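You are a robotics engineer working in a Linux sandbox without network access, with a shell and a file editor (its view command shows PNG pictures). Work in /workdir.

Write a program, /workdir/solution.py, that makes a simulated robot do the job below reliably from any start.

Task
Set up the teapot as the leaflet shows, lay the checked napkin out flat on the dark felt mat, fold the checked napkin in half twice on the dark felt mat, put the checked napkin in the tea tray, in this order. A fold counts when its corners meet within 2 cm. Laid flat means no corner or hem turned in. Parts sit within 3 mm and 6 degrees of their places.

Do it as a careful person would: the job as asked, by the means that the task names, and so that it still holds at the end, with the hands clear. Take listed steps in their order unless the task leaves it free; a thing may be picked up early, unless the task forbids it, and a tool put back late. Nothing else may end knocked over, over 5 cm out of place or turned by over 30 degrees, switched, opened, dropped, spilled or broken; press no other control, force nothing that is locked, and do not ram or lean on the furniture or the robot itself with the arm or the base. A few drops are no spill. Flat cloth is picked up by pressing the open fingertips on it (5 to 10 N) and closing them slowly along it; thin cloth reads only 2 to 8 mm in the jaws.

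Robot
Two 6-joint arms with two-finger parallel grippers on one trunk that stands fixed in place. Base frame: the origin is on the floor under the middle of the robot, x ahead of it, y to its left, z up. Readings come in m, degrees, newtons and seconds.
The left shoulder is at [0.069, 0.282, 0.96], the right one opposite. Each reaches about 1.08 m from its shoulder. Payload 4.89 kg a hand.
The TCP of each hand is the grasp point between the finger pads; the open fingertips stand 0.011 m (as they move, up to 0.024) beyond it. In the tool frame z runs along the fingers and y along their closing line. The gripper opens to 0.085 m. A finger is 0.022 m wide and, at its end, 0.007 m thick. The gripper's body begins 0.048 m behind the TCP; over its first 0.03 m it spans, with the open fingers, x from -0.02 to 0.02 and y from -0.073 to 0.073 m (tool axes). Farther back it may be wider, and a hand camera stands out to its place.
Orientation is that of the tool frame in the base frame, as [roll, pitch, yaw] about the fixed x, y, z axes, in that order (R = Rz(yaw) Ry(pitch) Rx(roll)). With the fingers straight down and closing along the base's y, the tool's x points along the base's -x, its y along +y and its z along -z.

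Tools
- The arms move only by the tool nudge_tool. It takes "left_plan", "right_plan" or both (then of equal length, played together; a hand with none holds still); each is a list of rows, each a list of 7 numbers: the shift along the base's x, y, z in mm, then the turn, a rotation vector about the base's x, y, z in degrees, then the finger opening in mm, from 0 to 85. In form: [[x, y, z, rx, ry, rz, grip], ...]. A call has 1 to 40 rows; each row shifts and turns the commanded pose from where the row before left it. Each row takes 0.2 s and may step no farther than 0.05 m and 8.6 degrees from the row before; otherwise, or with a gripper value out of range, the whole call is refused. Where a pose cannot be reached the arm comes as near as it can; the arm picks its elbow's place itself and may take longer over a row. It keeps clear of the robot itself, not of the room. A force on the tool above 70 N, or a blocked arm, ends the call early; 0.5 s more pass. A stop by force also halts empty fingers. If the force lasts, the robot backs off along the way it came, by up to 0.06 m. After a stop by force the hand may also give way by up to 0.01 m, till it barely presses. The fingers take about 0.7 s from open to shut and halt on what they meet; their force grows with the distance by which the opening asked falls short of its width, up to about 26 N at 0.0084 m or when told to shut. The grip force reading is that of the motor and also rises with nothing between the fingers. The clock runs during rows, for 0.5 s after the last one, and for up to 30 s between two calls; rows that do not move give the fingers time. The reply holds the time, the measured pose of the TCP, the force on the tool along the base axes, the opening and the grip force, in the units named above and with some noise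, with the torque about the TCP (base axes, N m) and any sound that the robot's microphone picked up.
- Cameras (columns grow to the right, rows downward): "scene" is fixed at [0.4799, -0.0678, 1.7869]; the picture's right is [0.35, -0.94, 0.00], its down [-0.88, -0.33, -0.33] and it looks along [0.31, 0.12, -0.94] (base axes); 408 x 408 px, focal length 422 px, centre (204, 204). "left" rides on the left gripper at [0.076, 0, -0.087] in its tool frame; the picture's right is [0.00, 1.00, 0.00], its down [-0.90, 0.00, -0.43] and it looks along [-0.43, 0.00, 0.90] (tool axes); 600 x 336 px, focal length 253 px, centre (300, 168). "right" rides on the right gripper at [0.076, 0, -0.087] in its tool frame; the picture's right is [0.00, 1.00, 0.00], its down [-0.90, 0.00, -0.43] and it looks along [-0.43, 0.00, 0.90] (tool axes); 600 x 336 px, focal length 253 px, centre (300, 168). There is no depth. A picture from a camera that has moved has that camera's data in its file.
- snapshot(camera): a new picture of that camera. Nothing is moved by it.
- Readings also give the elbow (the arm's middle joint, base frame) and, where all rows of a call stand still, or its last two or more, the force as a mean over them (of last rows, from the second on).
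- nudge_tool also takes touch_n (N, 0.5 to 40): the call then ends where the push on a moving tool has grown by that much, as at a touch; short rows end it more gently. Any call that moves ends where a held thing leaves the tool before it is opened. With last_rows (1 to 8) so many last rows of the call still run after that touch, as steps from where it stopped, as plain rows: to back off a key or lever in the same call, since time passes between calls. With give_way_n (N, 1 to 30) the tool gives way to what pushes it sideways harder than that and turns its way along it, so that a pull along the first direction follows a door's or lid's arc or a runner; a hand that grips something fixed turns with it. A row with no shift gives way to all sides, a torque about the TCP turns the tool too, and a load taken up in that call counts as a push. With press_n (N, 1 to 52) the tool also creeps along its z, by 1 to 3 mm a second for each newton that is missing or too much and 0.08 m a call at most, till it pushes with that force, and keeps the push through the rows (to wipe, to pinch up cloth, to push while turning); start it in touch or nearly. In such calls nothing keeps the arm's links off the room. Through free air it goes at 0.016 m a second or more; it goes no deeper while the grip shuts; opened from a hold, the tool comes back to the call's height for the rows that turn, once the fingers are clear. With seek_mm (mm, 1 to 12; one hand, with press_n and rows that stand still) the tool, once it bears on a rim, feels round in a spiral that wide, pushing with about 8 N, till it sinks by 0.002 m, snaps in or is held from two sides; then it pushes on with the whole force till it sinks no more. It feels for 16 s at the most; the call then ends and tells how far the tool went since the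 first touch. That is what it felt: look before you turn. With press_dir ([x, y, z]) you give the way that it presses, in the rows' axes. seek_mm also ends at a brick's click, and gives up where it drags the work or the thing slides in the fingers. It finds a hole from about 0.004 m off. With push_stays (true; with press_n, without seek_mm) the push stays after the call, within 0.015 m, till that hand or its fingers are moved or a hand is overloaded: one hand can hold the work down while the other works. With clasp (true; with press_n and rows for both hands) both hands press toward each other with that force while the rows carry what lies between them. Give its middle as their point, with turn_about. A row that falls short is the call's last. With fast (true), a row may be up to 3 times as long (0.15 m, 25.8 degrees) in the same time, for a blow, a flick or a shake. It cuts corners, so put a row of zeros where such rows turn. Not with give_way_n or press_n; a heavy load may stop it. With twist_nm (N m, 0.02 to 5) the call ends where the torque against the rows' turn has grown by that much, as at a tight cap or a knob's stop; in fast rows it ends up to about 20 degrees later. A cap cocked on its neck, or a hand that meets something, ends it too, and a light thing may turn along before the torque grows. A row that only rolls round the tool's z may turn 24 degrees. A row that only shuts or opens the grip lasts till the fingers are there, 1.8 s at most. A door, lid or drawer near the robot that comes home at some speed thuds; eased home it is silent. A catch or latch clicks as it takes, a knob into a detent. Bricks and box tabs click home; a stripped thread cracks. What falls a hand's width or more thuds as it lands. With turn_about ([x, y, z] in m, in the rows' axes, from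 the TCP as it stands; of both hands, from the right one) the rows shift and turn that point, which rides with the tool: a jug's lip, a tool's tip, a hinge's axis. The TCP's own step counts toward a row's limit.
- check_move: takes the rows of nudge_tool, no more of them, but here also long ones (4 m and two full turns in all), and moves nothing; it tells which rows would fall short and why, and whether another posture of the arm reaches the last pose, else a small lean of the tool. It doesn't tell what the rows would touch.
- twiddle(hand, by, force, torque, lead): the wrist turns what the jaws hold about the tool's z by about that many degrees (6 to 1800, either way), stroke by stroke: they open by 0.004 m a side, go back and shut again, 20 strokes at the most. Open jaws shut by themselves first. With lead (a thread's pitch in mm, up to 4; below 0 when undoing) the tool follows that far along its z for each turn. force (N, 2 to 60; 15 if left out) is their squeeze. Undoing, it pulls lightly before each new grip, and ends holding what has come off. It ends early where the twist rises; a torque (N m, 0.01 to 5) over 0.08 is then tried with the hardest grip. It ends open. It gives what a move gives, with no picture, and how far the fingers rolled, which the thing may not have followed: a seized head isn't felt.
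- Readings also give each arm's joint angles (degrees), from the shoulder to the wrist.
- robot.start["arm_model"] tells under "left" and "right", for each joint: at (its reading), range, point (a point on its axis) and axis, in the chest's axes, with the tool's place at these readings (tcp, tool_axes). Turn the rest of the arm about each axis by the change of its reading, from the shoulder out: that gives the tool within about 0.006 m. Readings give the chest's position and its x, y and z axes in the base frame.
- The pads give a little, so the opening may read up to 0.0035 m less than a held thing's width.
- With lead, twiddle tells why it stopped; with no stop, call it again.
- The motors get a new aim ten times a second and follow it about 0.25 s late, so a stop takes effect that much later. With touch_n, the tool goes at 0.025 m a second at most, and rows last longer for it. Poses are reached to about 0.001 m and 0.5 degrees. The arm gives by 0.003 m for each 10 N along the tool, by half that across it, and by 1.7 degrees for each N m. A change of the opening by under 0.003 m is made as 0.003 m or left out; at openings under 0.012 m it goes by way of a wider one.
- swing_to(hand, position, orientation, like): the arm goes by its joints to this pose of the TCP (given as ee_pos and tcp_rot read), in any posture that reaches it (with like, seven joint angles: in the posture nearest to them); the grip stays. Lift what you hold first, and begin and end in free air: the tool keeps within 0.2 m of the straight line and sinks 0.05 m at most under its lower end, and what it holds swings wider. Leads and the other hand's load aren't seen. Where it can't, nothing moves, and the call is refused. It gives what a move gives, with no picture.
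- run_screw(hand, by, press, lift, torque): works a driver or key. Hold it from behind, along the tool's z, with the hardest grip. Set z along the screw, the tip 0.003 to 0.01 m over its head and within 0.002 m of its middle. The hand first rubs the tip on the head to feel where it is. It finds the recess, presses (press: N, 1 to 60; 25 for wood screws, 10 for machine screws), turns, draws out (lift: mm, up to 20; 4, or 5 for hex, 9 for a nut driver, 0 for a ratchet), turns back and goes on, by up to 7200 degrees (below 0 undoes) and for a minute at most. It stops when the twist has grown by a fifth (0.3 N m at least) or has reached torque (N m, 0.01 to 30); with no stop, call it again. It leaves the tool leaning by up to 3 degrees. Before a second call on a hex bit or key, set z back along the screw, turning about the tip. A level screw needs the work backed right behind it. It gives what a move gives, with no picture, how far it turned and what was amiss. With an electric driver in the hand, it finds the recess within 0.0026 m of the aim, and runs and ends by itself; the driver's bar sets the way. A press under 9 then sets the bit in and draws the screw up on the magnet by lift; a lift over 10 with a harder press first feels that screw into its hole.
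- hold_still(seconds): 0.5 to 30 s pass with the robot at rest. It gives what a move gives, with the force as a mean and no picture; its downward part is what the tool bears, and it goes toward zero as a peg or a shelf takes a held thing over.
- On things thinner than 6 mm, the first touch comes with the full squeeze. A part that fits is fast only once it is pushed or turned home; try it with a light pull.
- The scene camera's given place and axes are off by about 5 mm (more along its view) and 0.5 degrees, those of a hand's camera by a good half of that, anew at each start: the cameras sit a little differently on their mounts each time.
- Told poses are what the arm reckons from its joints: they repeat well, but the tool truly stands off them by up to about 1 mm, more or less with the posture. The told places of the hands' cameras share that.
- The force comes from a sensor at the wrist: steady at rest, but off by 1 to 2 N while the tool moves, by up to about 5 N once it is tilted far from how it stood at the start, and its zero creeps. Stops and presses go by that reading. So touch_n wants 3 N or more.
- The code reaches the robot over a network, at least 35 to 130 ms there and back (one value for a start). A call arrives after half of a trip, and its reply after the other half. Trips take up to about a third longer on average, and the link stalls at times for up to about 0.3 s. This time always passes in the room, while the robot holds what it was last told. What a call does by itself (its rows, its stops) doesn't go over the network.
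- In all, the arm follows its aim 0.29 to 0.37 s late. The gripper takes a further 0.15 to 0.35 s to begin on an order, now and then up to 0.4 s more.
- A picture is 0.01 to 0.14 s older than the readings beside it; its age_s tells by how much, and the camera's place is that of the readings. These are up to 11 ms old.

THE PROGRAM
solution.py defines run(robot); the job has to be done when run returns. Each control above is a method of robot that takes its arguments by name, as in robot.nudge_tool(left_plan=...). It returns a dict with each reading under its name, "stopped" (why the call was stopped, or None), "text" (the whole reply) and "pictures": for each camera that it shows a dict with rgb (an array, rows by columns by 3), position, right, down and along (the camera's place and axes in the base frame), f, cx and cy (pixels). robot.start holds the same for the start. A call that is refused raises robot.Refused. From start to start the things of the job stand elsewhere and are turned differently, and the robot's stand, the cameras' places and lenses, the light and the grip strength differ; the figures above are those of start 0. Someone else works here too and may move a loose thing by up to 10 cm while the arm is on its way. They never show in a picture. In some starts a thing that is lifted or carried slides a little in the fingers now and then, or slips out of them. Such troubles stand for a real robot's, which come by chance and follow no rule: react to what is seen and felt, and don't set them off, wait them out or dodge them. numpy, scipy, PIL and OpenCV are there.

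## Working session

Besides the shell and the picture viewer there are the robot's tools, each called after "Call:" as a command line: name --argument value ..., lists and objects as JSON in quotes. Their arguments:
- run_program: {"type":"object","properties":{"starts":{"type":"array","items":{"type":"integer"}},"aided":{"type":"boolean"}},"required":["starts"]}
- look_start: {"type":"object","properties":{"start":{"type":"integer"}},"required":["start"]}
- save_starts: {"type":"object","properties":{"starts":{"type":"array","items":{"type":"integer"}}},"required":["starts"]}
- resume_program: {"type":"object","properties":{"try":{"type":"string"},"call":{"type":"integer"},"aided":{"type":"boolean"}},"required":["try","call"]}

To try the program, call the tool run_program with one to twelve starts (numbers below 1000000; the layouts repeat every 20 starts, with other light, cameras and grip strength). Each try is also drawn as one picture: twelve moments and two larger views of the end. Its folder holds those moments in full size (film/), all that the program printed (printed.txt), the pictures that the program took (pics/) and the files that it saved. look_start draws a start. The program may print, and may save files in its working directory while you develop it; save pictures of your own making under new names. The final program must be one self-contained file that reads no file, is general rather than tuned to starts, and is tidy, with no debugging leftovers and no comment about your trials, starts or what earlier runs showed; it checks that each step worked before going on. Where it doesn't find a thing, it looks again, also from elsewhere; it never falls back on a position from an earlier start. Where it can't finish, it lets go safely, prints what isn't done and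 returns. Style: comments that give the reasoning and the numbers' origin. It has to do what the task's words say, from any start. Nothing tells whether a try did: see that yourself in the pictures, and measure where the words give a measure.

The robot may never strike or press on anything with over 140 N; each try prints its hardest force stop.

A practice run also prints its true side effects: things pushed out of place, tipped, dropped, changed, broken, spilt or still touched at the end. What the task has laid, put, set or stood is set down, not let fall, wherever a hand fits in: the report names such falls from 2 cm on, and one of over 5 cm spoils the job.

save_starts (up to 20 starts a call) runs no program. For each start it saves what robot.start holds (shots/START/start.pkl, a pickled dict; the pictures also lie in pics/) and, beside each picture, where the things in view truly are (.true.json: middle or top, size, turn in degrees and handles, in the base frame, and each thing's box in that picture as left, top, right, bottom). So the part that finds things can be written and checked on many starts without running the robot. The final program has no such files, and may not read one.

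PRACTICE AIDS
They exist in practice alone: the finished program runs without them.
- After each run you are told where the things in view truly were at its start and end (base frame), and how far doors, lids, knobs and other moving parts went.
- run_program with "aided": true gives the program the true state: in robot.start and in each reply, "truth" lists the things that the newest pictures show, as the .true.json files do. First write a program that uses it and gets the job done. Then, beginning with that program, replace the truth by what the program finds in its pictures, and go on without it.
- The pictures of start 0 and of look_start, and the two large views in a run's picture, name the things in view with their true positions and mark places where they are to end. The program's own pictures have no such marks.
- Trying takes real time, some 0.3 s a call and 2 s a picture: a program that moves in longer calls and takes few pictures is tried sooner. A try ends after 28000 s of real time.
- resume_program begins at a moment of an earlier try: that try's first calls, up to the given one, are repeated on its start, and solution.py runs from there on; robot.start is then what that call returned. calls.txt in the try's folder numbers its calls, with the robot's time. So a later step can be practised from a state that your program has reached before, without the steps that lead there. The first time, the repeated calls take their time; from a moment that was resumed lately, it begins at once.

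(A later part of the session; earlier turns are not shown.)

```bash
cd /workdir/dev; cat p2_things.py; cat p3_table.py
```

```text
# ---------------------------------------------------------------- the things and how to find them
# Sizes are in mm, measured in calibrated close-ups. A thing's frame has its origin in the
# middle of its foot and z up; the pot's x runs toward its handle.

def circle(radius, z, count=24):
    angle = np.arange(count) * 2 * np.pi / count
    return np.c_[radius * np.cos(angle), radius * np.sin(angle), np.full(count, z)] * MM


def rectangle(half_x, half_y, z):
    corners = np.array([(half_x, half_y, z), (-half_x, half_y, z), (-half_x, -half_y, z), (half_x, -half_y, z)])
    return np.stack([corners, np.roll(corners, -1, axis=0)], 1) * MM


def resampled(line, step):
    line = np.array(line, float)
    run = np.r_[0, np.cumsum(np.linalg.norm(np.diff(line, axis=0), axis=1))]
    return np.stack([np.interp(np.arange(step / 2, run[-1], step), run, column) for column in line.T], 1)


def curve(corners):
    """A smooth (r, z) line through the corners, in steps of 0.05 mm."""
    r, z = np.array(corners, float).T
    heights = np.arange(z[0], z[-1], 0.05)
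    return np.c_[CubicSpline(z, r)(heights), heights]


class Thing:
    """The shape and colours of something rigid.

    section: its cut through the axis as (r, z) corners; rings: circular edges (r, z);
    flanks: curved sides as (r, z) lines from the bottom up; tubes: (x, z, radius) lines;
    bars: straight edges; probes: (points, colour, wanted) for the rough search;
    posts: (x, y, radius, top) cylinders that enclose it, for clearance checks.
    """

    def __init__(self, name, probes, posts=(), section=None, rings=(), flanks=(), tubes=(), bars=None,
                 yaws=(0.0,), grid=3.0):
        self.name, self.probes, self.rings, self.bars, self.yaws = name, probes, rings, bars, yaws
        self.grid, self.posts = grid * MM, np.array(posts).reshape(-1, 4) * MM
        self.flanks = [curve(flank) * MM for flank in flanks]
        self.tubes = [resampled(tube, 3.5) * MM for tube in tubes]
        self.solid = np.zeros((200, 140), np.uint8)  # half-millimetre cells, z by r
        if section is not None:
            cv2.fillPoly(self.solid, [np.round(np.array(section) * 2).astype(np.int32)], 1)
            self.solid = cv2.erode(self.solid, np.ones((3, 3)))
        self.turns = len(yaws) > 1

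    def posts_at(self, pose):
        feet = pose.out(self.posts[:, :3] * (1, 1, 0))
        return np.c_[feet[:, :2], self.posts[:, 2], feet[:, 2] + self.posts[:, 3]]

    def blocks(self, points, eye):
        """Which points this thing hides from the eye, all in its own frame."""
        way = points[:, None] + unit(eye - points)[:, None] * np.arange(2, 120, 1.5)[:, None] * MM
        r, z = np.hypot(way[..., 0], way[..., 1]) * 2 / MM, way[..., 2] * 2 / MM
        inside = (z >= 0) & (self.solid[np.clip(z, 0, 199).astype(int), np.minimum(r, 139).astype(int)] > 0)
        for tube in self.tubes:
            for x, height, radius in tube[::2]:
                inside |= np.linalg.norm(way - (x, 0, height), axis=-1) < radius - 1 * MM
        return inside.any(1)

    def edges(self, eye):
        """Points and tangents of the edges and silhouettes that face the eye, in its own frame."""
        found = [] if self.bars is None else [segments(self.bars, int(np.clip(apart(*self.bars[0]) / (4 * MM), 4, 40)))]
        for radius, z in self.rings:
            points = circle(radius, z, 48)
            found.append((points, unit(np.cross(UP, points))))
        for flank in self.flanks:
            dr, dz = unit(np.gradient(flank, axis=0)).T
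            cosine = (flank[:, 0] + dr * (eye[2] - flank[:, 1]) / np.maximum(dz, 1e-3)) / apart(eye, (0, 0))
            real = np.abs(cosine) < 1
            for side in (1, -1) if real.any() else ():
                angle = np.radians(heading(eye)) + side * np.arccos(cosine[real])
                out = np.c_[np.cos(angle), np.sin(angle), 0 * angle]
                points = out * flank[real, :1] + UP * flank[real, 1:]
                tangents = unit(np.cross(out * dz[real, None] - UP * dr[real, None], eye - points))
                run = np.r_[0, np.cumsum(np.linalg.norm(np.diff(points, axis=0), axis=1))]
                spaced = np.unique(run // (3 * MM), return_index=True)[1]
                found.append((points[spaced], tangents[spaced]))
        for tube in self.tubes:
            middle = np.c_[tube[:, 0], 0 * tube[:, 0], tube[:, 1]]
            along = unit(np.gradient(middle, axis=0))
            found += [(middle + side * tube[:, 2:] * unit(np.cross(along, eye - middle)), along) for side in (1, -1)]
        points, tangents = map(np.concatenate, zip(*found))
        seen = ~self.blocks(points, eye)
        return points[seen], tangents[seen]

    def fit(self, view, pose, spread, others=(), **how):
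        """fit_pose for this thing; `others` are (thing, pose) pairs that may hide parts of it."""
        def outline(now):
            points, tangents = self.edges(now.into(view.camera.p))
            seen = view.shows(now.out(points))
            for thing, place in others:
                seen &= ~thing.blocks(place.into(now.out(points)), place.into(view.camera.p))
            return points[seen], tangents[seen]

        return fit_pose(view, outline, pose, spread, **how)

    def likeness(self, view, places, R):
        """0 to 1 for each of the places: how well the colours there fit this thing."""
        score = np.ones(len(places))
        for points, colour, wanted in self.probes:
            alive = np.flatnonzero(score > 0.08)
            score[score <= 0.08] = 0
            if len(alive):
                spots = places[alive, None] + points @ R.T
                if colour == "edge":
                    pixels, normals = view.normals(spots, np.cross(UP, points) @ R.T / MM / 25)
                    share = ramp(view.edge_strength(pixels, normals, 1.0).mean(1), 0.0, 0.6)
                else:
                    share = view.sample(view.colour(colour), view.pixel(spots)).mean(1)
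                score[alive] *= share if wanted else 1 - share
        return score

    def candidates(self, view, low, high, z, count=4):
        """The likeliest upright poses with the foot at height z, between the corners low and high."""
        x, y = np.meshgrid(np.arange(low[0], high[0], self.grid), np.arange(low[1], high[1], self.grid))
        places = np.c_[x.ravel(), y.ravel(), np.full(x.size, z)]
        first, colour, _ = self.probes[0]  # the first probe does not depend on the turn: a quick sieve
        places = places[view.sample(view.colour(colour), view.pixel(places[:, None] + first)).mean(1) > 0.3]
        scores = np.array([self.likeness(view, places, turned(yaw * UP)) for yaw in self.yaws])
        found = []
        while len(found) < count and scores.size and scores.max() > 0:
            turn, place = np.unravel_index(scores.argmax(), scores.shape)
            found.append((upright(places[place], self.yaws[turn]), scores.max()))
            scores[:, np.linalg.norm(places - places[place], axis=1) < 15 * MM] = 0
        return found


def spokes(radii, z, beside=0.0):
    """Points along the four arms of the cross, or that far beside them."""
    arm = np.array([(r, side * beside, z) for r in radii for side in ((1, -1) if beside else (0,))]) * MM
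    return np.concatenate([arm @ turned(yaw * UP).T for yaw in (0, 90, 180, 270)])


def line_points(*points):
    return np.array(points, float) * MM


NOTCH = np.array([[(50.3, y, 44), (55.3, y, 44)] for y in (3.7, -3.7)])
WARMER = Thing("warmer",
               probes=[(circle(53, 44, 12), "blue", True), (circle(25, 30, 12), "blue", True),
                       (circle(80, 20), "blue", False), (circle(56, 44), "edge", True)],
               section=[(0, 0), (56, 0), (56, 44), (50, 44), (50, 6), (0, 6)], rings=[(55.9, 44), (49.8, 44)],
               flanks=[[(55.9, 6), (55.9, 42)]],
               bars=np.concatenate([NOTCH @ turned(yaw * UP).T for yaw in (0, 90, 180, 270)]) * MM,
               posts=[(*circle(53, 0, 48)[k, :2] / MM, 4, 44) for k in range(48)])
GLASS = Thing("tealight glass",
              probes=[(circle(14, 11, 8), "warm", True), (circle(21, 12, 16), "warm", True),
                      (circle(40, 6, 8)[::2], "white", False), (circle(23.4, 12), "edge", True)],
              section=[(0, 0), (22, 0), (23.4, 2), (23.4, 13), (20.5, 13), (20.5, 3), (0, 3)],
              rings=[(23.4, 13), (20.5, 13), (23.4, 2.2), (20.5, 2.6)], flanks=[[(23.4, 2), (23.4, 13)]],
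              posts=[(0, 0, 23.5, 13)])
TEALIGHT = Thing("tealight",
                 probes=[(circle(7, 16, 6), "white", True), (circle(15, 16, 12), "white", True),
                         (circle(27, 16, 16), "white", False), (circle(19, 16), "edge", True)],
                 section=[(0, 0), (19, 0), (19, 16), (0, 16)], rings=[(19, 16), (19, 0.5)],
                 flanks=[[(19, 1), (19, 15)]], posts=[(0, 0, 19, 16)])
CROSS = Thing("warmer cross",
              probes=[(circle(1, 14, 3), "line", True), (spokes((12, 20, 28), 14), "line", True),
                      (spokes((38, 46, 55), 14), "line", True), (spokes((22, 45), 14, 12), "line", False),
                      (spokes((72,), 14), "line", False)],
              bars=np.concatenate([np.array([[(6, y, 14), (59, y, 14)] for y in (2, -2)]) @ turned(yaw * UP).T
                                   for yaw in (0, 90, 180, 270)]) * MM,
              posts=[(*p[:2] / MM, 5, 14) for p in spokes(range(0, 57, 8), 0)], yaws=np.arange(0, 90, 4.0), grid=2.0)
POT_SIDE = [(31.5, 2.4), (42.5, 8.4), (46.5, 16.4), (49.3, 27.4), (48.4, 38.4), (45.4, 50.4), (37.3, 62.4)]
POT = Thing("teapot",
            probes=[(circle(38, 62, 12), "blue", True), (circle(14, 76, 8), "blue", False),
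                    (circle(25, 76), "edge", True), (circle(110, 40, 12), "blue", False),
                    (line_points((58, 0, 60), (66, 0, 60), (74, 0, 58), (80, 0, 45)), "blue", True),
                    (line_points((-60, 0, 32), (-68, 0, 42), (-75, 0, 56), (-81, 0, 66)), "blue", True),
                    (line_points((68, 16, 60), (68, -16, 60), (-72, 18, 48), (-72, -18, 48)), "blue", False)],
            section=[(0, 0), *POT_SIDE, (30, 69), (28, 76), (25, 76), (25, 68), (45, 40), (40, 8), (0, 4)],
            rings=[(25, 76)], flanks=[POT_SIDE],
            tubes=[[(46, 58.2, 5.6), (66.8, 60.3, 5.6), (74.7, 56.6, 5.6), (78.4, 50.6, 5.6), (79.4, 35.9, 5.6),
                    (74.8, 26.5, 5.6), (69.8, 24, 5.6), (52, 20.9, 5.6)],
                   [(-53.4, 26.8, 9.1), (-66.2, 34.6, 7.8), (-69.5, 40.4, 7.2), (-73.7, 57.1, 5.8), (-83.8, 69.7, 4.9)]],
            posts=[(0, 0, 50, 50), (0, 0, 44, 62), (0, 0, 32, 76), (55, 0, 7, 65), (67, 0, 7, 65), (79, 0, 7, 62),
                   (-58, 0, 10, 42), (-70, 0, 8, 60), (-81, 0, 7, 75)], yaws=np.arange(0, 360, 6.0))
INFUSER = Thing("tea infuser",
                probes=[(circle(24.5, 60, 12), "grey", True), (circle(12, 60, 8), "grey", True),
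                        (circle(24.5, 60), "line", True), (circle(27.5, 60), "edge", True),
                        (circle(21.7, 60), "edge", True), (circle(38, 60, 12), "blue", False)],
                section=[(0, 0), (21, 0), (23.8, 3), (23.8, 50), (27.5, 50.5), (27.5, 60), (21.7, 60), (21.7, 4), (0, 4)],
                rings=[(27.5, 60.2), (21.7, 60.2), (27.5, 50.5), (23.8, 3)], flanks=[[(23.8, 4), (23.8, 48)]],
                posts=[(0, 0, 27.5, 60)], grid=2.0)
LID = Thing("teapot lid",
            probes=[(circle(10, 20, 6), "blue", True), (circle(22, 12, 12), "blue", True),
                    (circle(38, 10, 16), "blue", False), (circle(28, 10), "edge", True)],
            section=[(0, 0), (20, 0), (20, 6), (28, 7), (28, 10.3), (6.5, 16), (8.5, 28), (7, 33), (0, 33)],
            rings=[(28, 10.3)], flanks=[[(6.6, 17), (8.6, 27), (8.2, 31)]], posts=[(0, 0, 28, 14), (0, 0, 9, 33)])

MAT_HALF, MAT_THICK = 180.0, 3.0
MAT = Thing("felt mat",
            probes=[(circle(120, 0, 12), "felt", True), (segments(rectangle(168, 168, 0), 8)[0], "felt", True),
                    (segments(rectangle(192, 192, 0), 8)[0], "felt", False)],
            bars=rectangle(MAT_HALF, MAT_HALF, 0), yaws=np.arange(-45, 45, 5.0), grid=8.0)
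TRAY_FLOOR, TRAY_INSIDE = 6.0, np.array([186.0, 111.0])
TRAY = Thing("tea tray",
             probes=[(circle(60, 6, 12), "warm", True), (segments(rectangle(185, 110, 24), 8)[0], "warm", True),
                     (segments(rectangle(215, 138, 10), 8)[0], "warm", False)],
             bars=rectangle(194, 119, 21), yaws=np.arange(-90, 90, 5.0), grid=8.0,
             posts=[(*p[:2] / MM, 7, 24) for p in segments(rectangle(190, 115, 0), 36)[0]])


def colour_cast(view, mat):
    """The tint that a camera gives the grey felt."""
    x, y = np.meshgrid(*[np.linspace(-0.16, 0.16, 25)] * 2)
    points = mat.out(np.c_[x.ravel(), y.ravel(), 0 * x.ravel()])
    pixels = view.pixel(points[view.shows(points)])[None]
    return tuple(float(np.median(view.sample(tint, pixels))) + old for tint, old in zip(view.tint(), view.cast))


# ---------------------------------------------------------------- what stands where

PARTS = (GLASS, TEALIGHT, CROSS, POT, INFUSER, LID)  # in the leaflet's order


def note(*words):
    print(*words)


class Table:
    """Knows where things stand, finds them again, and moves the hands safely among them."""

    def __init__(self, rig):
        self.rig = rig
        self.place = {}                      # thing -> its pose when last seen
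        self.level = {}                      # hand -> height of the felt as that arm reckons it
        self.scene_shift = np.zeros(3)       # what the scene camera's findings are off by
        self.front = 0.0                     # x of the table's near edge
        self.heap = np.zeros((0, 4))         # posts that enclose the napkin

    # -- surveying

    def parked(self, hand):
        """Beside and in front of the table, out of the scene camera's sight lines."""
        return tool((hand.base[0] + 0.36, hand.base[1] + hand.side * 0.03, hand.base[2] + 0.05))

    def park(self, *hands):
        for hand in hands or self.rig.hands:
            if np.linalg.norm(hand.pose.p - self.parked(hand).p) > 0.02:
                self.travel(hand, self.parked(hand))

    def scene(self):
        view = self.rig.scene()
        view.camera = view.camera.moved(self.scene_shift)
        return view

    def survey(self):
        """Calibrates the cameras and finds mat, tray, warmer and the loose parts."""
        rig = self.rig
        rig.go({hand: [self.parked(hand)] for hand in rig.hands})
        view = self.scene()
        found = MAT.candidates(view, (0.5, -0.6), (1.1, 0.6), TABLE + MAT_THICK * MM, 1)
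        if not found or found[0][1] < 0.3:
            raise Stuck("the felt mat is not to be seen")
        rough = MAT.fit(view, found[0][0], (10, 10, 0, 0, 0, 5))[0]
        rig.cast = colour_cast(view, rough)
        for hand in rig.hands:
            self.place[MAT] = self.calibrate(hand, rough)
        self.scene_shift = at(self.place[MAT].p - rough.p, 0)
        self.front = self.place[MAT].p[0] - (MAT_HALF + 35) * MM
        view = self.scene()
        middle = self.place[MAT].p
        found = TRAY.candidates(view, middle - (0.3, 0.7, 0), middle + (0.3, 0.7, 0), TABLE, 1)
        if not found or found[0][1] < 0.3:
            raise Stuck("the tea tray is not to be seen")
        self.place[TRAY] = TRAY.fit(view, found[0][0], (10, 10, 0, 0, 0, 5))[0]
        for thing in (WARMER, *PARTS):
            self.spot(thing, view)

    def calibrate(self, hand, mat):
        """Looks at the mat from two sides: the fingers tell the camera's mount, the mat's
        edges (a 36 cm square) its place and height, the felt the colour cast."""
        pictures = [self.rig.robot.start["pictures"][hand.name]]
        for yaw, back, lean in ((-20, 0.12, 0), (-50, 0.17, 15)):
            hand.go(tool(mat.p - back * toward(hand.side * yaw) + 0.24 * UP, hand.side * yaw, lean), rest=1)
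            pictures.append(hand.picture())
        hand.go(self.parked(hand))
        mount, share = camera_on_tool(pictures)
        if share > 0.5:
            hand.mount = mount
        views = [hand.view(picture) for picture in pictures[1:]]
        fits = [MAT.fit(view, mat, (15, 15, 5, 0, 0, 3), reaches=(16, 8, 4, 2, 1.5, 1.5))[0] for view in views]
        mat = upright(np.mean([fit.p for fit in fits], axis=0), fits[0].yaw)
        hand.cast = colour_cast(views[0], mat)
        self.level[hand] = mat.p[2]
        note("cal", hand.name, share, mount.p - CAMERA.p, [f.p for f in fits], hand.cast)
        return mat

    def ground(self, xy, hand=None):
        """Height of what lies under xy: felt, tray or bare table."""
        felt = self.level[hand or self.rig.right]
        if np.all(np.abs(self.place[TRAY].into(at(xy, 0))[:2]) < TRAY_INSIDE * MM):
            return felt + (TRAY_FLOOR - MAT_THICK) * MM
        if np.all(np.abs(self.place[MAT].into(at(xy, 0))[:2]) < MAT_HALF * MM):
            return felt
        return felt - MAT_THICK * MM

    def spot(self, thing, view):
        """Looks for a thing in a scene picture, first where it last was. Tells whether it was found."""
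        middle, last = self.place[MAT].p, self.place.get(thing)
        # Wood is as warm as amber glass, and the leaflet's drawings are as blue as the warmer.
        least = 0.7 if thing is GLASS else 0.45
        if last:
            for pose, score in thing.candidates(view, last.p - 0.008, last.p + 0.008, middle[2], 1):
                if score > least and abs(wrap(pose.yaw - last.yaw, 90 if thing is CROSS else 180)) * thing.turns < 10:
                    return True
        for pose, score in thing.candidates(view, middle - (0.25, 0.65, 0), middle + (0.25, 0.6, 0), middle[2], 8):
            if score > least and (thing is not WARMER or self.ground(pose.p) > self.ground(middle)):
                self.place[thing] = upright(at(pose.p, self.ground(pose.p)), pose.yaw)
                return True
        return False

    def others(self, thing):
        return [(other, pose) for other, pose in self.place.items() if other is not thing and other.solid.any()]

    def measure(self, thing, view, near, radius, z=None):
        """The thing's exact pose in a hand's picture, searched within `radius` of `near`, or None."""
        best, best_share = None, 0.55
        for rough, score in thing.candidates(view, near - radius, near + radius, near[2] if z is None else z, 3):
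            if score < 0.2 or best_share > 0.75:
                break
            for flip in (0, 180) if thing is POT else (0,):  # from afar, spout and handle look alike
                pose, share = thing.fit(view, upright(rough.p, rough.yaw + flip), (5, 5, 2, 3, 3, 5 * thing.turns),
                                        self.others(thing), reaches=(6, 4, 2.5, 1.5, 1.5))
                if share > best_share:
                    best, best_share = pose, share
        note("measure", thing.name, None if best is None else (best.p, best.yaw, best.tilt), best_share)
        return best

    def refit(self, thing, view, pose):
        """The exact pose of a thing that is known to a few millimetres, or None if it is not there."""
        best, best_share = None, 0.45
        for shift in np.array([(0, 0, 0), (0, 0, -1), (1, 0, 0), (-1, 0, 0), (0, 1, 0), (0, -1, 0), (0, 0, 1)]) * 2.5 * MM:
            fit, share = thing.fit(view, pose, (3, 3, 3, 3, 3, 4 * thing.turns), self.others(thing),
                                   reaches=(5, 3, 2, 1.5, 1.5), start=pose.moved(shift))
            if share > best_share + 0.02:
                best, best_share = fit, share
            if best_share > 0.85:
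                break
        note("refit", thing.name, None if best is None else ((best.p - pose.p) / MM, wrap(best.yaw - pose.yaw), best.tilt), best_share)
        return best

    def search(self, thing):
        """Looks the table over with the hands' cameras for a part that the scene camera does not show."""
        middle = self.place[MAT].p
        for hand, aside in ((self.rig.right, 0.0), (self.rig.right, -0.28), (self.rig.left, 0.12), (self.rig.left, 0.35)):
            for ahead in (-0.1, 0.08):
                spot = middle + (ahead, aside, 0)
                self.travel(hand, tool(spot + (-0.05, 0, 0.17), 0, 5))
                view = hand.view()
                pose = self.measure(thing, view, spot, 0.2, self.ground(spot, hand))
                if pose:
                    self.place[thing] = pose
                    return
            self.park(hand)
        raise Stuck(f"the {thing.name} is not to be found")

    # -- keeping clear

    def posts(self, skip=()):
        return np.concatenate([self.heap, *(thing.posts_at(pose) for thing, pose in self.place.items() if thing not in skip)])

    def clearance(self, points, posts):
        """Least distance from the points to the posts, or to the leaflet that leans back
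        from about 8 cm behind the mat."""
        middle = self.place[MAT].p
        leaflet = middle[0] + (MAT_HALF + 70) * MM + 0.4 * (points[:, 2] - middle[2]) - points[:, 0]
        low, high = points.min(0) - 0.1, points.max(0) + 0.1
        posts = posts[np.all((posts[:, :2] > low[:2]) & (posts[:, :2] < high[:2]), axis=1)]
        gaps = np.maximum(np.linalg.norm(points[:, None, :2] - posts[:, :2], axis=2) - posts[:, 2],
                          points[:, None, 2] - posts[:, 3])
        return min(gaps.min(initial=0.1), leaflet.min())

    def route(self, start, via, goal, points, posts, margin):
        """Poses from start by way of `via` to goal, each raised as far as the posts ask, and those raises."""
        run = np.cumsum([0, apart(start.p, via), apart(via, goal.p) + 1e-6])
        shares = np.linspace(0, 1, int(max(run[2] / 0.015, swept_angle(start, goal) / 6, abs(start.p[2] - goal.p[2]) / 0.02)) + 2)
        poses = between(start, goal, shares)
        raises = []
        for pose, share in zip(poses, shares):
            pose.p[:2] = [np.interp(share * run[2], run, corners) for corners in zip(start.p[:2], via, goal.p[:2])]
            spots = pose.out(points)
            near = posts[np.linalg.norm(posts[:, :2] - pose.p[:2], axis=1) < 0.2 + posts[:, 2]]
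            over = np.linalg.norm(spots[:, None, :2] - near[:, :2], axis=2) < near[:, 2] + margin
            raises.append((near[:, 3] + 0.6 * margin - spots[:, 2:])[over].max(initial=0))
        # The arm rounds corners, so it climbs two steps early and not much steeper than 45 degrees.
        steps = np.abs(np.subtract.outer(*[np.arange(len(poses))] * 2))
        raises = (np.array(raises) - 0.02 * np.maximum(steps - 1, 0)).max(1)
        return [pose.raised(height) for pose, height in zip(poses, raises)], raises

    def travel(self, hand, goal, load=None, skip=(), land=True):
        """Goes to `goal` over or round what stands about; without `land` it stays above what is there.

        A load (points in the tool frame) goes slowly and by the lowest way, so that it does
        not fall far if it slips. Returns why the move stopped early, or None.
        """
        start, posts, points = hand.pose, self.posts(skip), gripper_points(hand.opening)
        vias, margin, speed = [start.p[:2]], 25 * MM, 0.22
        if load is not None:
            points, margin, speed = np.concatenate([points, load]), 14 * MM, 0.1
            middle, way = (start.p + goal.p) / 2, goal.p - start.p
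            vias += [(middle + along * way + aside * unit(np.cross(UP, way)))[:2]
                     for along in (-0.5, -0.25, 0, 0.25, 0.5) for aside in (-0.18, -0.12, -0.06, 0.06, 0.12, 0.18)]

        def cost(route):
            poses, raises = route
            lengths = np.linalg.norm(np.diff([pose.p for pose in poses], axis=0), axis=1)
            beyond = min(pose.p[0] for pose in poses) < min(start.p[0], goal.p[0], self.front + 0.04) - 0.01
            return lengths @ (1 + (raises[1:] / 0.025) ** 2) + 10 * beyond + 10 * (not hand.reaches(*poses, spare=0))

        poses, raises = min((self.route(start, via, goal, points, posts, margin) for via in vias), key=cost)
        legs = [[poses[0]]] * bool(raises[0] > 3 * MM) + [poses[1:]] + [[goal]] * bool(land and raises[-1] > 0)
        for leg in legs:
            stopped = hand.go(*leg, speed=speed)
            if stopped:
                return stopped
        return None
```

```bash
cd /workdir/dev; cat p4_tea.py; cat mont.py cv.py; ls /workdir/runs /workdir/shots
```

```text
# ---------------------------------------------------------------- setting up the teapot

class Step:
    """One panel of the leaflet. Lengths in mm.

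    on, seat: what the part goes on and how far above that its foot ends; entry: how far above
    the seat it first meets an edge; width: what the jaws read on it; tips: how far above its
    foot the lowest corner of the fingertips goes; lean: the most that the tool may lean at the
    seat; turns: the turns against the warmer that are right, if it is not round.
    """

    def __init__(self, on, seat, entry, width, tips, lean, turns=None):
        self.on, self.seat, self.entry, self.width = on, seat * MM, entry * MM, width
        self.tips, self.lean, self.turns = tips * MM, lean, turns


STEPS = {GLASS: Step(WARMER, seat=6, entry=3, width=46.8, tips=4.5, lean=20),
         TEALIGHT: Step(GLASS, seat=3, entry=10, width=38, tips=8, lean=20),
         CROSS: Step(WARMER, seat=35.5, entry=8.5, width=4, tips=3, lean=25, turns=(0, 90, 180, 270)),
         POT: Step(WARMER, seat=49.5, entry=0.5, width=6.5, tips=70.5, lean=15, turns=(-90,)),
         INFUSER: Step(POT, seat=25.5, entry=50.5, width=55, tips=49.5, lean=25),
         LID: Step(INFUSER, seat=53, entry=7, width=17, tips=16.5, lean=25)}
PLAY = 16.0        # the jaws open this much wider than the part, mm
LOOK = 55 * MM     # a picture from this far back shows the whole part clear of the fingers
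CARRY = 10 * MM    # how high things are carried where the way is free


class Grasp:
    """A way to take a part: the tool's pose in the part's frame."""

    def __init__(self, thing, pose, yaw, lean, side=0):
        step = STEPS[thing]
        self.thing, self.yaw, self.lean, self.side = thing, yaw, lean, side
        point = (step.tips + 11 * MM * abs(np.sin(np.radians(lean))) * (thing is not POT)) * UP
        if thing is CROSS:  # by one arm, clear of the two that cross it
            point = point - 22 * MM * toward(yaw) * (-1 if lean < 0 else 1)
        if thing is POT:  # the belly is wider than the jaws, so by the rim, one finger inside
            point = point + 26.3 * MM * side * toward(yaw + 90)
        level = upright(pose.p, pose.yaw)
        self.tool = level.inverse() @ tips_at(pose.p + point, step.width, yaw, lean)

    def at(self, pose):
        return upright(pose.p, pose.yaw) @ self.tool

    def again(self, pose, planned):
        """The same grasp on the part as it was measured from close by."""
        turn = wrap(pose.yaw - planned.yaw, 90) if self.thing is CROSS else 0
        return Grasp(self.thing, pose, self.yaw + turn, self.lean, self.side)


def backed(pose, distance=LOOK):
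    return pose.moved(-distance * pose.R[:, 2])


def outline_points(thing):
    """Points round a thing's foot, for carrying it clear of others."""
    return np.concatenate([circle(r / MM, 0, 12 if r > 15 * MM else 4) + (x, y, 0) for x, y, r, _ in thing.posts])


class TeaSet:
    """Builds the set up in the leaflet's order. Only the right arm reaches the warmer."""

    def __init__(self, table):
        self.table, self.rig, self.place = table, table.rig, table.place
        self.seated = [WARMER]

    def set_up(self):
        self.measure_warmer()
        for thing in PARTS:
            for _ in range(10):  # a part takes one move, or up to three with relays; the rest are second tries
                if self.move(*self.approach(thing)):
                    self.seated.append(thing)
                    break
            else:
                raise Stuck(f"the {thing.name} is not in its place")
        self.table.park()

    def measure_warmer(self):
        hand = self.rig.right
        if WARMER not in self.place:
            raise Stuck("the warmer is not to be seen")
        rough = self.place[WARMER]
        for aside in (0, 25, -25):
            yaw = heading(rough.p - hand.base) + aside
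            self.table.travel(hand, backed(tips_at(rough.p + 0.05 * UP - 0.02 * toward(yaw), OPEN, yaw, 10), 0.04))
            view = hand.view()
            found = self.table.measure(WARMER, view, rough.p, 0.03)
            if found:
                # The notches, found by trying them all round, say how the cross and the spout lie.
                points, tangents = segments(WARMER.bars, 3)
                turns = [upright(found.p, yaw) for yaw in np.arange(-45, 45, 1.0)]
                scores = [view.edge_strength(*view.normals(turn.out(points)[None], tangents @ turn.R.T), 0.7).mean()
                          for turn in turns]
                self.place[WARMER] = WARMER.fit(view, turns[int(np.argmax(scores))], (2, 2, 2, 0, 0, 1), reaches=(2, 1.5, 1.5))[0]
                note("warmer", self.place[WARMER].p, self.place[WARMER].yaw, np.sort(scores)[[-1, -8]])
                return
        raise Stuck("the warmer is not to be made out")

    def seat(self, thing, turn=0.0):
        step = STEPS[thing]
        return upright(self.place[step.on].p + step.seat * UP, self.place[WARMER].yaw + turn)

    def sits(self, thing, pose):
        """Within 2 mm and 4 degrees, which leaves 1 mm and 2 degrees for the error of measuring."""
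        seat, turns = self.seat(thing), STEPS[thing].turns
        askew = min(abs(wrap(pose.yaw - seat.yaw - turn)) for turn in turns) if turns else 0
        note("sits", thing.name, (pose.p - seat.p) / MM, askew, pose.tilt)
        return apart(pose.p, seat.p) < 2 * MM and abs(pose.p[2] - seat.p[2]) < 2 * MM and max(askew, pose.tilt) < 4

    # -- planning

    def grasps(self, thing, hand, without=None):
        """The grasps that this hand reaches with room to spare, the best first."""
        pose = self.place[thing]
        step, azimuth = STEPS[thing], heading(pose.p - hand.base)
        yaws = wrap(pose.yaw + np.arange(0, 360, 90)) if thing is CROSS else wrap(azimuth + np.arange(-150, 151, 15))
        points = gripper_points(step.width + PLAY)
        skip = [thing, without] + [other for other in self.seated if other is not WARMER or thing not in (GLASS, TEALIGHT)]
        posts, ground = self.table.posts(skip), self.table.ground(pose.p, hand)
        found = []
        for yaw, lean, side in itertools.product(yaws, range(0, 41, 5), (1, -1) if thing is POT else (0,)):
            # Leaning only serves the reach, so it is always away from the robot.
            lean *= 1 if abs(wrap(yaw - azimuth)) <= 90 else -1
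            grasp = Grasp(thing, pose, yaw, lean, side)
            goal = grasp.at(pose)
            if hand.reaches(goal, goal.raised(0.02), backed(goal)) and abs(lean) <= (30 if thing is POT else 40):
                room = min(self.table.clearance(tool_pose.out(points), posts) for tool_pose in (goal, backed(goal, LOOK / 2)))
                if room > 3 * MM and goal.out(points[-27:])[:, 2].min() > ground + 10 * MM:
                    found.append((abs(lean) / 10 + abs(wrap(yaw - azimuth)) / 60 + 3 * ramp(room, 20 * MM, 0), grasp))
        return [grasp for _, grasp in sorted(found, key=lambda pair: pair[0])]

    def way_in(self, grasp):
        """The part's pose in its seat with which the right arm gets it there in this grasp, or None."""
        hand, thing = self.rig.right, grasp.thing
        step = STEPS[thing]
        if abs(grasp.lean) > step.lean:
            return None
        turns = step.turns
        if turns is None:
            ahead = heading(self.seat(thing).p - hand.base) - yaw_and_swing(grasp.tool)[0] - self.place[WARMER].yaw
            turns = [ahead] if grasp.lean >= 0 else [ahead + 150, ahead - 150]
        for turn in turns:
            goal = grasp.at(self.seat(thing, turn))
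            if hand.reaches(goal, goal.raised(step.entry + 0.01), goal.raised(0.035), spare=8 * MM):
                return self.seat(thing, turn)
        return None

    def relay(self, thing, wanted):
        """(hand, grasp, place): the shortest move of a part to a free place on the mat that `wanted` likes."""
        pose, posts, points = self.place[thing], self.table.posts([thing]), gripper_points(STEPS[thing].width + PLAY)
        options = [(hand, grasp) for hand in self.rig.hands for grasp in self.grasps(thing, hand)[:4]]
        steps = np.arange(-0.12, 0.121, 0.02)
        spots = [self.place[MAT].out((x, y, 0)) for x in steps for y in steps]
        for spot in sorted(spots, key=lambda spot: apart(spot, pose.p)) if options else ():
            for turn in (0, 45, -45) if thing is POT else (0,):
                goal = upright(spot, pose.yaw + turn)
                if self.table.clearance(goal.out(outline_points(thing)), posts) < 20 * MM or not wanted(goal):
                    continue
                for hand, grasp in sorted(options, key=lambda option: abs(option[1].lean)):
                    goal = upright(at(spot, self.table.level[hand]), goal.yaw)
                    held = grasp.at(goal)
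                    if hand.reaches(held, backed(held)) and self.table.clearance(held.out(points), posts) > 10 * MM:
                        return hand, grasp, goal
        return None

    def plan(self, thing):
        """The next move for this part: into its seat, else nearer, else a neighbour out of the way."""
        pose, right = self.place[thing], self.rig.right
        for grasp in self.grasps(thing, right):
            seat = self.way_in(grasp)
            if seat:
                return right, grasp, seat
        move = self.relay(thing, lambda goal: apart(goal.p, right.base) < 0.87 and apart(goal.p, pose.p) > 0.03)
        others = [other for other in PARTS if other is not thing and other in self.place and other not in self.seated]
        for other in sorted(others, key=lambda other: apart(self.place[other].p, pose.p))[:2]:
            if move:
                break
            points = gripper_points(STEPS[thing].width + PLAY)
            needs = [grasp.at(pose).out(points) for hand in self.rig.hands for grasp in self.grasps(thing, hand, other)[:6]]
            move = self.relay(other, lambda goal: any(self.table.clearance(need, other.posts_at(goal)) > 15 * MM
                                                      for need in needs))
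        if not move:
            raise Stuck(f"no hand gets at the {thing.name}")
        return move

    # -- doing

    def find_loose(self):
        """Finds the parts that are still to go in anew: someone may have moved them."""
        self.table.park()
        view = self.table.scene()
        for thing in PARTS:
            if thing not in self.seated and not self.on_warmer(thing) and not self.table.spot(thing, view):
                self.place.pop(thing, None)

    def on_warmer(self, thing):
        return thing in self.place and apart(self.place[thing].p, self.place[WARMER].p) < 0.04

    def approach(self, thing):
        """Plans the next move and brings the hand to where it sees the part lie as planned."""
        for attempt in range(8):
            if not self.on_warmer(thing) and (attempt == 0 or thing not in self.place):
                self.find_loose()
            if thing not in self.place:
                self.table.search(thing)
            hand, grasp, goal = self.plan(thing)
            part, planned = grasp.thing, self.place[grasp.thing]
            self.table.park(*(other for other in self.rig.hands if other is not hand))
            hand.set_grip(STEPS[part].width + PLAY)
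            self.table.travel(hand, backed(grasp.at(planned)))
            view = hand.view()
            if self.on_warmer(part):
                pose = self.table.refit(part, view, planned)
            else:
                pose = self.table.measure(part, view, planned.p, 0.025, self.table.ground(planned.p, hand))
            if pose is None:
                del self.place[part]
                self.place.pop(thing, None)
                continue
            self.place[part] = pose
            turn = wrap(pose.yaw - planned.yaw, 90 if part is CROSS else 360) * part.turns
            if apart(pose.p, planned.p) < 10 * MM and abs(turn) < 10:
                return hand, grasp.again(pose, planned), goal
        raise Stuck(f"the {thing.name} is not to be found")

    def holds(self, hand, thing):
        """The pads give by up to 3.5 mm; empty jaws go on to 9 mm under the width, or shut."""
        width = STEPS[thing].width
        return max(width - 5, 1.5) < hand.opening < width + 4

    def let_go(self, hand, thing):
        hand.set_grip(STEPS[thing].width + 12)
        hand.go(backed(hand.pose, 0.02), speed=0.05)
        hand.go(backed(hand.pose, LOOK - 0.02), speed=0.1, rest=1)

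    def in_hand(self, hand, thing, held):
        """The part's pose in the tool frame; it shifts as the jaws close and may slide later."""
        view = hand.view()
        pose = self.table.refit(thing, view, view.gripper @ held)
        return held if pose is None else view.gripper.inverse() @ pose

    def move(self, hand, grasp, goal):
        """Takes a part and puts it at `goal`. Tells whether it then sits in its seat."""
        thing, step = grasp.thing, STEPS[grasp.thing]
        into_seat = apart(goal.p, self.place[WARMER].p) < 0.02
        start = grasp.at(self.place[thing])
        hand.go(backed(start, 0.02), speed=0.1)
        hand.settle(backed(start, 0.02), within=0.5 * MM)
        if not hand.go(start, touch_n=5):
            hand.set_grip(step.width - 9)  # 9 mm short gives the full squeeze
        note("take", thing.name, hand.name, grasp.yaw, grasp.lean, hand.opening, self.rig.reading["stopped"])
        if not self.holds(hand, thing):
            self.let_go(hand, thing)
            return False

        # A steep grip on the pot's rim does not last, so on the mat the pot only skims the felt.
        lift = 3 * MM if thing is POT and not into_seat else CARRY
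        hand.go(start.raised(lift), speed=0.04, rest=1)
        held = self.in_hand(hand, thing, grasp.tool.inverse())
        over = grasp.at(goal).raised(lift)
        self.table.travel(hand, over, held.out(outline_points(thing)), skip=[thing], land=not into_seat)
        if self.holds(hand, thing):
            if into_seat:
                self.insert(hand, thing, held, goal)
            else:
                hand.go(over.raised(-lift - 3 * MM), speed=0.01, touch_n=4)
        arrived = self.holds(hand, thing)
        last = hand.pose @ held
        self.let_go(hand, thing)
        if arrived and not into_seat:
            self.place[thing] = upright(last.p, last.yaw)
            return False
        pose = self.table.refit(thing, hand.view(), goal) if apart(last.p, goal.p) < 0.03 else None
        if pose is None:
            del self.place[thing]
            return False
        self.place[thing] = pose
        return into_seat and self.sits(thing, pose)

    def insert(self, hand, thing, held, seat):
        """Lowers the held part into its seat; where it meets an edge it tries a little to each side."""
        step = STEPS[thing]
        for aside in np.array([(0, 0), (0, 0), (1, 0), (-1, 0), (0, 1), (0, -1)]) * 1.3 * MM:
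            held = self.in_hand(hand, thing, held)
            goal = seat.moved(at(aside, 0)) @ held.inverse()
            above = goal.raised(step.entry + 3 * MM)
            hand.go(above.raised(max(0, hand.pose.p[2] - above.p[2])), above, speed=0.06)
            hand.settle(above)
            hand.go(goal.raised(-2.5 * MM), speed=0.01, touch_n=4)
            gap = hand.pose.p[2] - goal.p[2]
            note("insert", thing.name, "gap", gap / MM, "tilt", (hand.pose @ held).tilt, "slack", hand.slack(above))
            # The fingers meet the glass's rim 2 mm before the tealight is down.
            if gap < (4.5 if thing is TEALIGHT else 2.0) * MM or not self.holds(hand, thing):
                return
            hand.go(above, speed=0.03, rest=1)
        hand.go(goal, speed=0.01, touch_n=4)
#!/usr/bin/env python3
"""mont.py out.png scale cols [-r] files..."""
import sys, cv2, numpy as np, os
out, sc, cols = sys.argv[1], float(sys.argv[2]), int(sys.argv[3])
fs = sys.argv[4:]; rot = '-r' in fs; fs=[f for f in fs if f!='-r']
ims=[]
for f in fs:
    im=cv2.imread(f)
    if rot and im.shape[1]==600: im=cv2.rotate(im,cv2.ROTATE_180)
    im=cv2.resize(im,None,fx=sc,fy=sc,interpolation=cv2.INTER_CUBIC if sc>1 else cv2.INTER_AREA)
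    cv2.putText(im,os.path.basename(f)[:-4],(5,16),0,0.5,(0,255,255),1)
    ims.append(im)
H=max(i.shape[0] for i in ims); W=max(i.shape[1] for i in ims)
rows=(len(ims)+cols-1)//cols
M=np.zeros((rows*H,cols*W,3),np.uint8)
for k,i in enumerate(ims): M[k//cols*H:k//cols*H+i.shape[0],k%cols*W:k%cols*W+i.shape[1]]=i
cv2.imwrite(out,M)
from lib import *
def S(run):
    return pickle.load(open(f'/workdir/runs/{run}/state.pkl','rb'))
def pv(path, state):
    """view + truth from a shot() pickle"""
    r = pickle.load(open('/workdir/runs/'+path+'.pkl','rb')); cam, p = next(iter(r['pictures'].items()))
    t = [x for x in r.get('truth') or [] if x['name']=='checked napkin']
    if cam=='scene':
        v = View(p, told_pose(p).moved(state['shift']), cast=state['cast'])
    else:
        mp, mR, cast, level, grip = state['hands'][cam]
        v = hview(p, Pose(mp,mR), r['last'][cam+'_grip_width']*1000, cast)
    return v, (t[0] if t else None)
def ortho(v, c, half, z, res=1.0, img=None):
    s = np.arange(-half, half, res)*MM
    X, Y = np.meshgrid(-s, -s, indexing='ij')
    P = np.dstack([c[0]+X, c[1]+Y, 0*X+z])
    return v.sample(v.rgb if img is None else img, v.pixel(P))
def show(sh, t=None, sc=1.0, half=200, label=''):
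    v=sh.view; c=sh.middle if sh.found else at(sh.low+0.2,sh.z)
    im=ortho(v,c,half,sh.z,1/sc)[:,:,::-1].copy()
    def px(q): return (int((c[1]-q[1]+half*MM)/MM*sc),int((c[0]-q[0]+half*MM)/MM*sc))
    if sh.found:
        for p,cut in zip(sh.outline[::2],sh.cut[::2]): cv2.circle(im,px(p),0,(0,0,255) if cut else (255,255,0),-1)
        for k in sh.corners():
            col=(0,255,0) if k.true else (0,255,255)
            cv2.line(im,px(k.p),px(k.p-0.015*k.inward),col,2 if k.true else 1)
            if k.score>0.4: cv2.putText(im,'%d%s'%(k.score*100,'e' if k.even else 'u'),px(k.p-0.02*k.inward+(0,0.015,0)),0,0.45,col,1)
    if t:
        for k,p in enumerate(t['own_corners']):
            q=v.on_level(v.pixel(np.array(p)),sh.z); cv2.circle(im,px(q),7,(255,0,0),1); cv2.putText(im,str(k),px(q+(-0.012,-0.008,0)),0,0.4,(255,0,0),1)
    cv2.putText(im,label,(4,14),0,0.5,(0,0,255),1)
    return im
/workdir/runs:
002_start1
003_start0
004_start0
005_start12
006_start32
007_start0
008_start0
009_start1
009_start12
009_start6
009_start9
010_start1
011_start1
012_start1
013_start1
014_start1
015_start1
016_start1
017_start1
018_start1
019_start1
020_start1
021_start1
022_start1
023_start1
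024_start1
025_start1
026_start1
027_start1
028_start1
029_start1
030_start1
031_start1
032_start1
033_start1

/workdir/shots:
0
1
10
11
12
13
14
15
16
17
18
19
2
3
4
5
6
7
8
9
```

Call:
resume_program --try "009_start1" --call 171 --aided true

```text
start 1: the program ran to its end; ended at 585 s after 110 calls; force stops 0; side effects: wj napkin is still touched; picture: runs/034_start1/film.png
truly, at the start (base frame, m): tealight glass middle [0.716, -0.19, 0.749], turned 104.0 degrees; tealight middle [0.701, -0.1, 0.751], turned 128.0 degrees; warmer cross middle [0.724, 0.044, 0.75], turned -48.0 degrees; teapot middle [0.907, 0.044, 0.781], turned 112.0 degrees; tea infuser middle [0.791, -0.19, 0.773], turned -86.0 degrees; teapot lid middle [0.853, -0.113, 0.759], turned 176.0 degrees; checked napkin middle [0.797, 0.299, 0.758], its own corners [[0.742, 0.395, 0.757], [0.775, 0.283, 0.741], [0.828, 0.185, 0.741], [0.843, 0.395, 0.741]], 33% lying open; dark felt mat top [0.828, -0.03, 0.743], turned 180.0 degrees; tea tray top [0.843, -0.36, 0.746], turned 180.0 degrees; tea tray middle [0.843, -0.36, 0.752], turned -90.0 degrees
truly, at the end (base frame, m): tealight glass middle [0.97, -0.36, 0.758], turned 74.0 degrees; warmer cross middle [0.97, -0.361, 0.789], turned -90.0 degrees; teapot middle [0.97, -0.358, 0.834], turned -90.0 degrees; tea infuser middle [0.971, -0.359, 0.852], turned -100.0 degrees; teapot lid middle [0.972, -0.359, 0.891], turned 159.0 degrees; checked napkin middle [0.736, 0.223, 0.751], its own corners [[0.752, 0.064, 0.745], [0.739, 0.169, 0.765], [0.735, 0.317, 0.771], [0.795, 0.16, 0.761]], 36% lying open; dark felt mat top [0.828, -0.03, 0.743], turned 180.0 degrees; tea tray top [0.843, -0.36, 0.746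], turned 180.0 degrees
01look t 300.8 open 0.33 top 0.807 K [[742, 395, 757], [775, 283, 741], [828, 185, 741], [843, 395, 741]] near 111.0 all 227.0
flat? 0.321 [0.1615 0.2277] 0.075 False 4 45.774 0
02close t 305.5 open 0.33 top 0.807 K [[742, 395, 757], [775, 283, 741], [828, 185, 741], [843, 395, 741]] near 111.0 all 227.0
shut [('left', 2.8, 21.0)]
03look t 335.4 open 0.48 top 0.799 K [[735, 365, 768], [711, 210, 743], [713, 25, 747], [803, 226, 741]] near 185.0 all 341.0
04look t 356.9 open 0.27 top 0.793 K [[718, 345, 775], [731, 231, 743], [804, 99, 756], [732, 215, 745]] near 137.0 all 261.0
05close t 364.5 open 0.26 top 0.794 K [[718, 321, 775], [731, 230, 743], [806, 97, 748], [732, 213, 745]] near 138.0 all 242.0
shut [('right', 2.0, 21.2)]
06look t 405.5 open 0.41 top 0.78 K [[948, 91, 746], [750, 5, 755], [940, -166, 744], [770, 12, 745]] near 246.0 all 257.0
flat? 0.434 [0.2098 0.2581] 0.062 True 1 176.046 0
07close t 414.4 open 0.41 top 0.78 K [[948, 91, 746], [750, 5, 755], [940, -166, 744], [770, 12, 745]] near 246.0 all 257.0
shut [('left', 2.0, 17.6)]
08look t 443.1 open 0.41 top 0.791 K [[756, 142, 745], [736, 357, 741], [715, 169, 741], [668, 29, 744]] near 189.0 all 335.0
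09close t 450.9 open 0.39 top 0.787 K [[757, 142, 745], [734, 332, 741], [718, 173, 741], [668, 29, 744]] near 160.0 all 310.0
shut [('right', 6.7, 2.6)]
10look t 498.1 open 0.54 top 0.78 K [[837, -145, 744], [925, 84, 752], [709, 27, 744], [806, -95, 743]] near 215.0 all 245.0
flat? 0.578 [0.2402 0.2573] 0.052 True 1 11.31 0
11close t 506.9 open 0.54 top 0.78 K [[837, -145, 744], [925, 84, 752], [709, 27, 744], [806, -95, 743]] near 215.0 all 245.0
shut [('left', 2.5, 5.0)]
12look t 538.6 open 0.49 top 0.781 K [[745, -6, 761], [719, 151, 743], [735, 362, 748], [740, 151, 754]] near 211.0 all 368.0
13look t 560.0 open 0.38 top 0.775 K [[753, 29, 744], [694, 174, 741], [710, 340, 758], [744, 124, 762]] near 168.0 all 314.0
14look t 581.4 open 0.36 top 0.772 K [[752, 63, 745], [739, 169, 765], [735, 317, 771], [795, 159, 761]] near 148.0 all 256.0
STUCK no second corner shows
```

```bash
cd /workdir/runs/034_start1; python ../../dev/mont.py /workdir/v/a.png 0.95 5 [0-9][0-9]*.png
```

```text
(no output)
```

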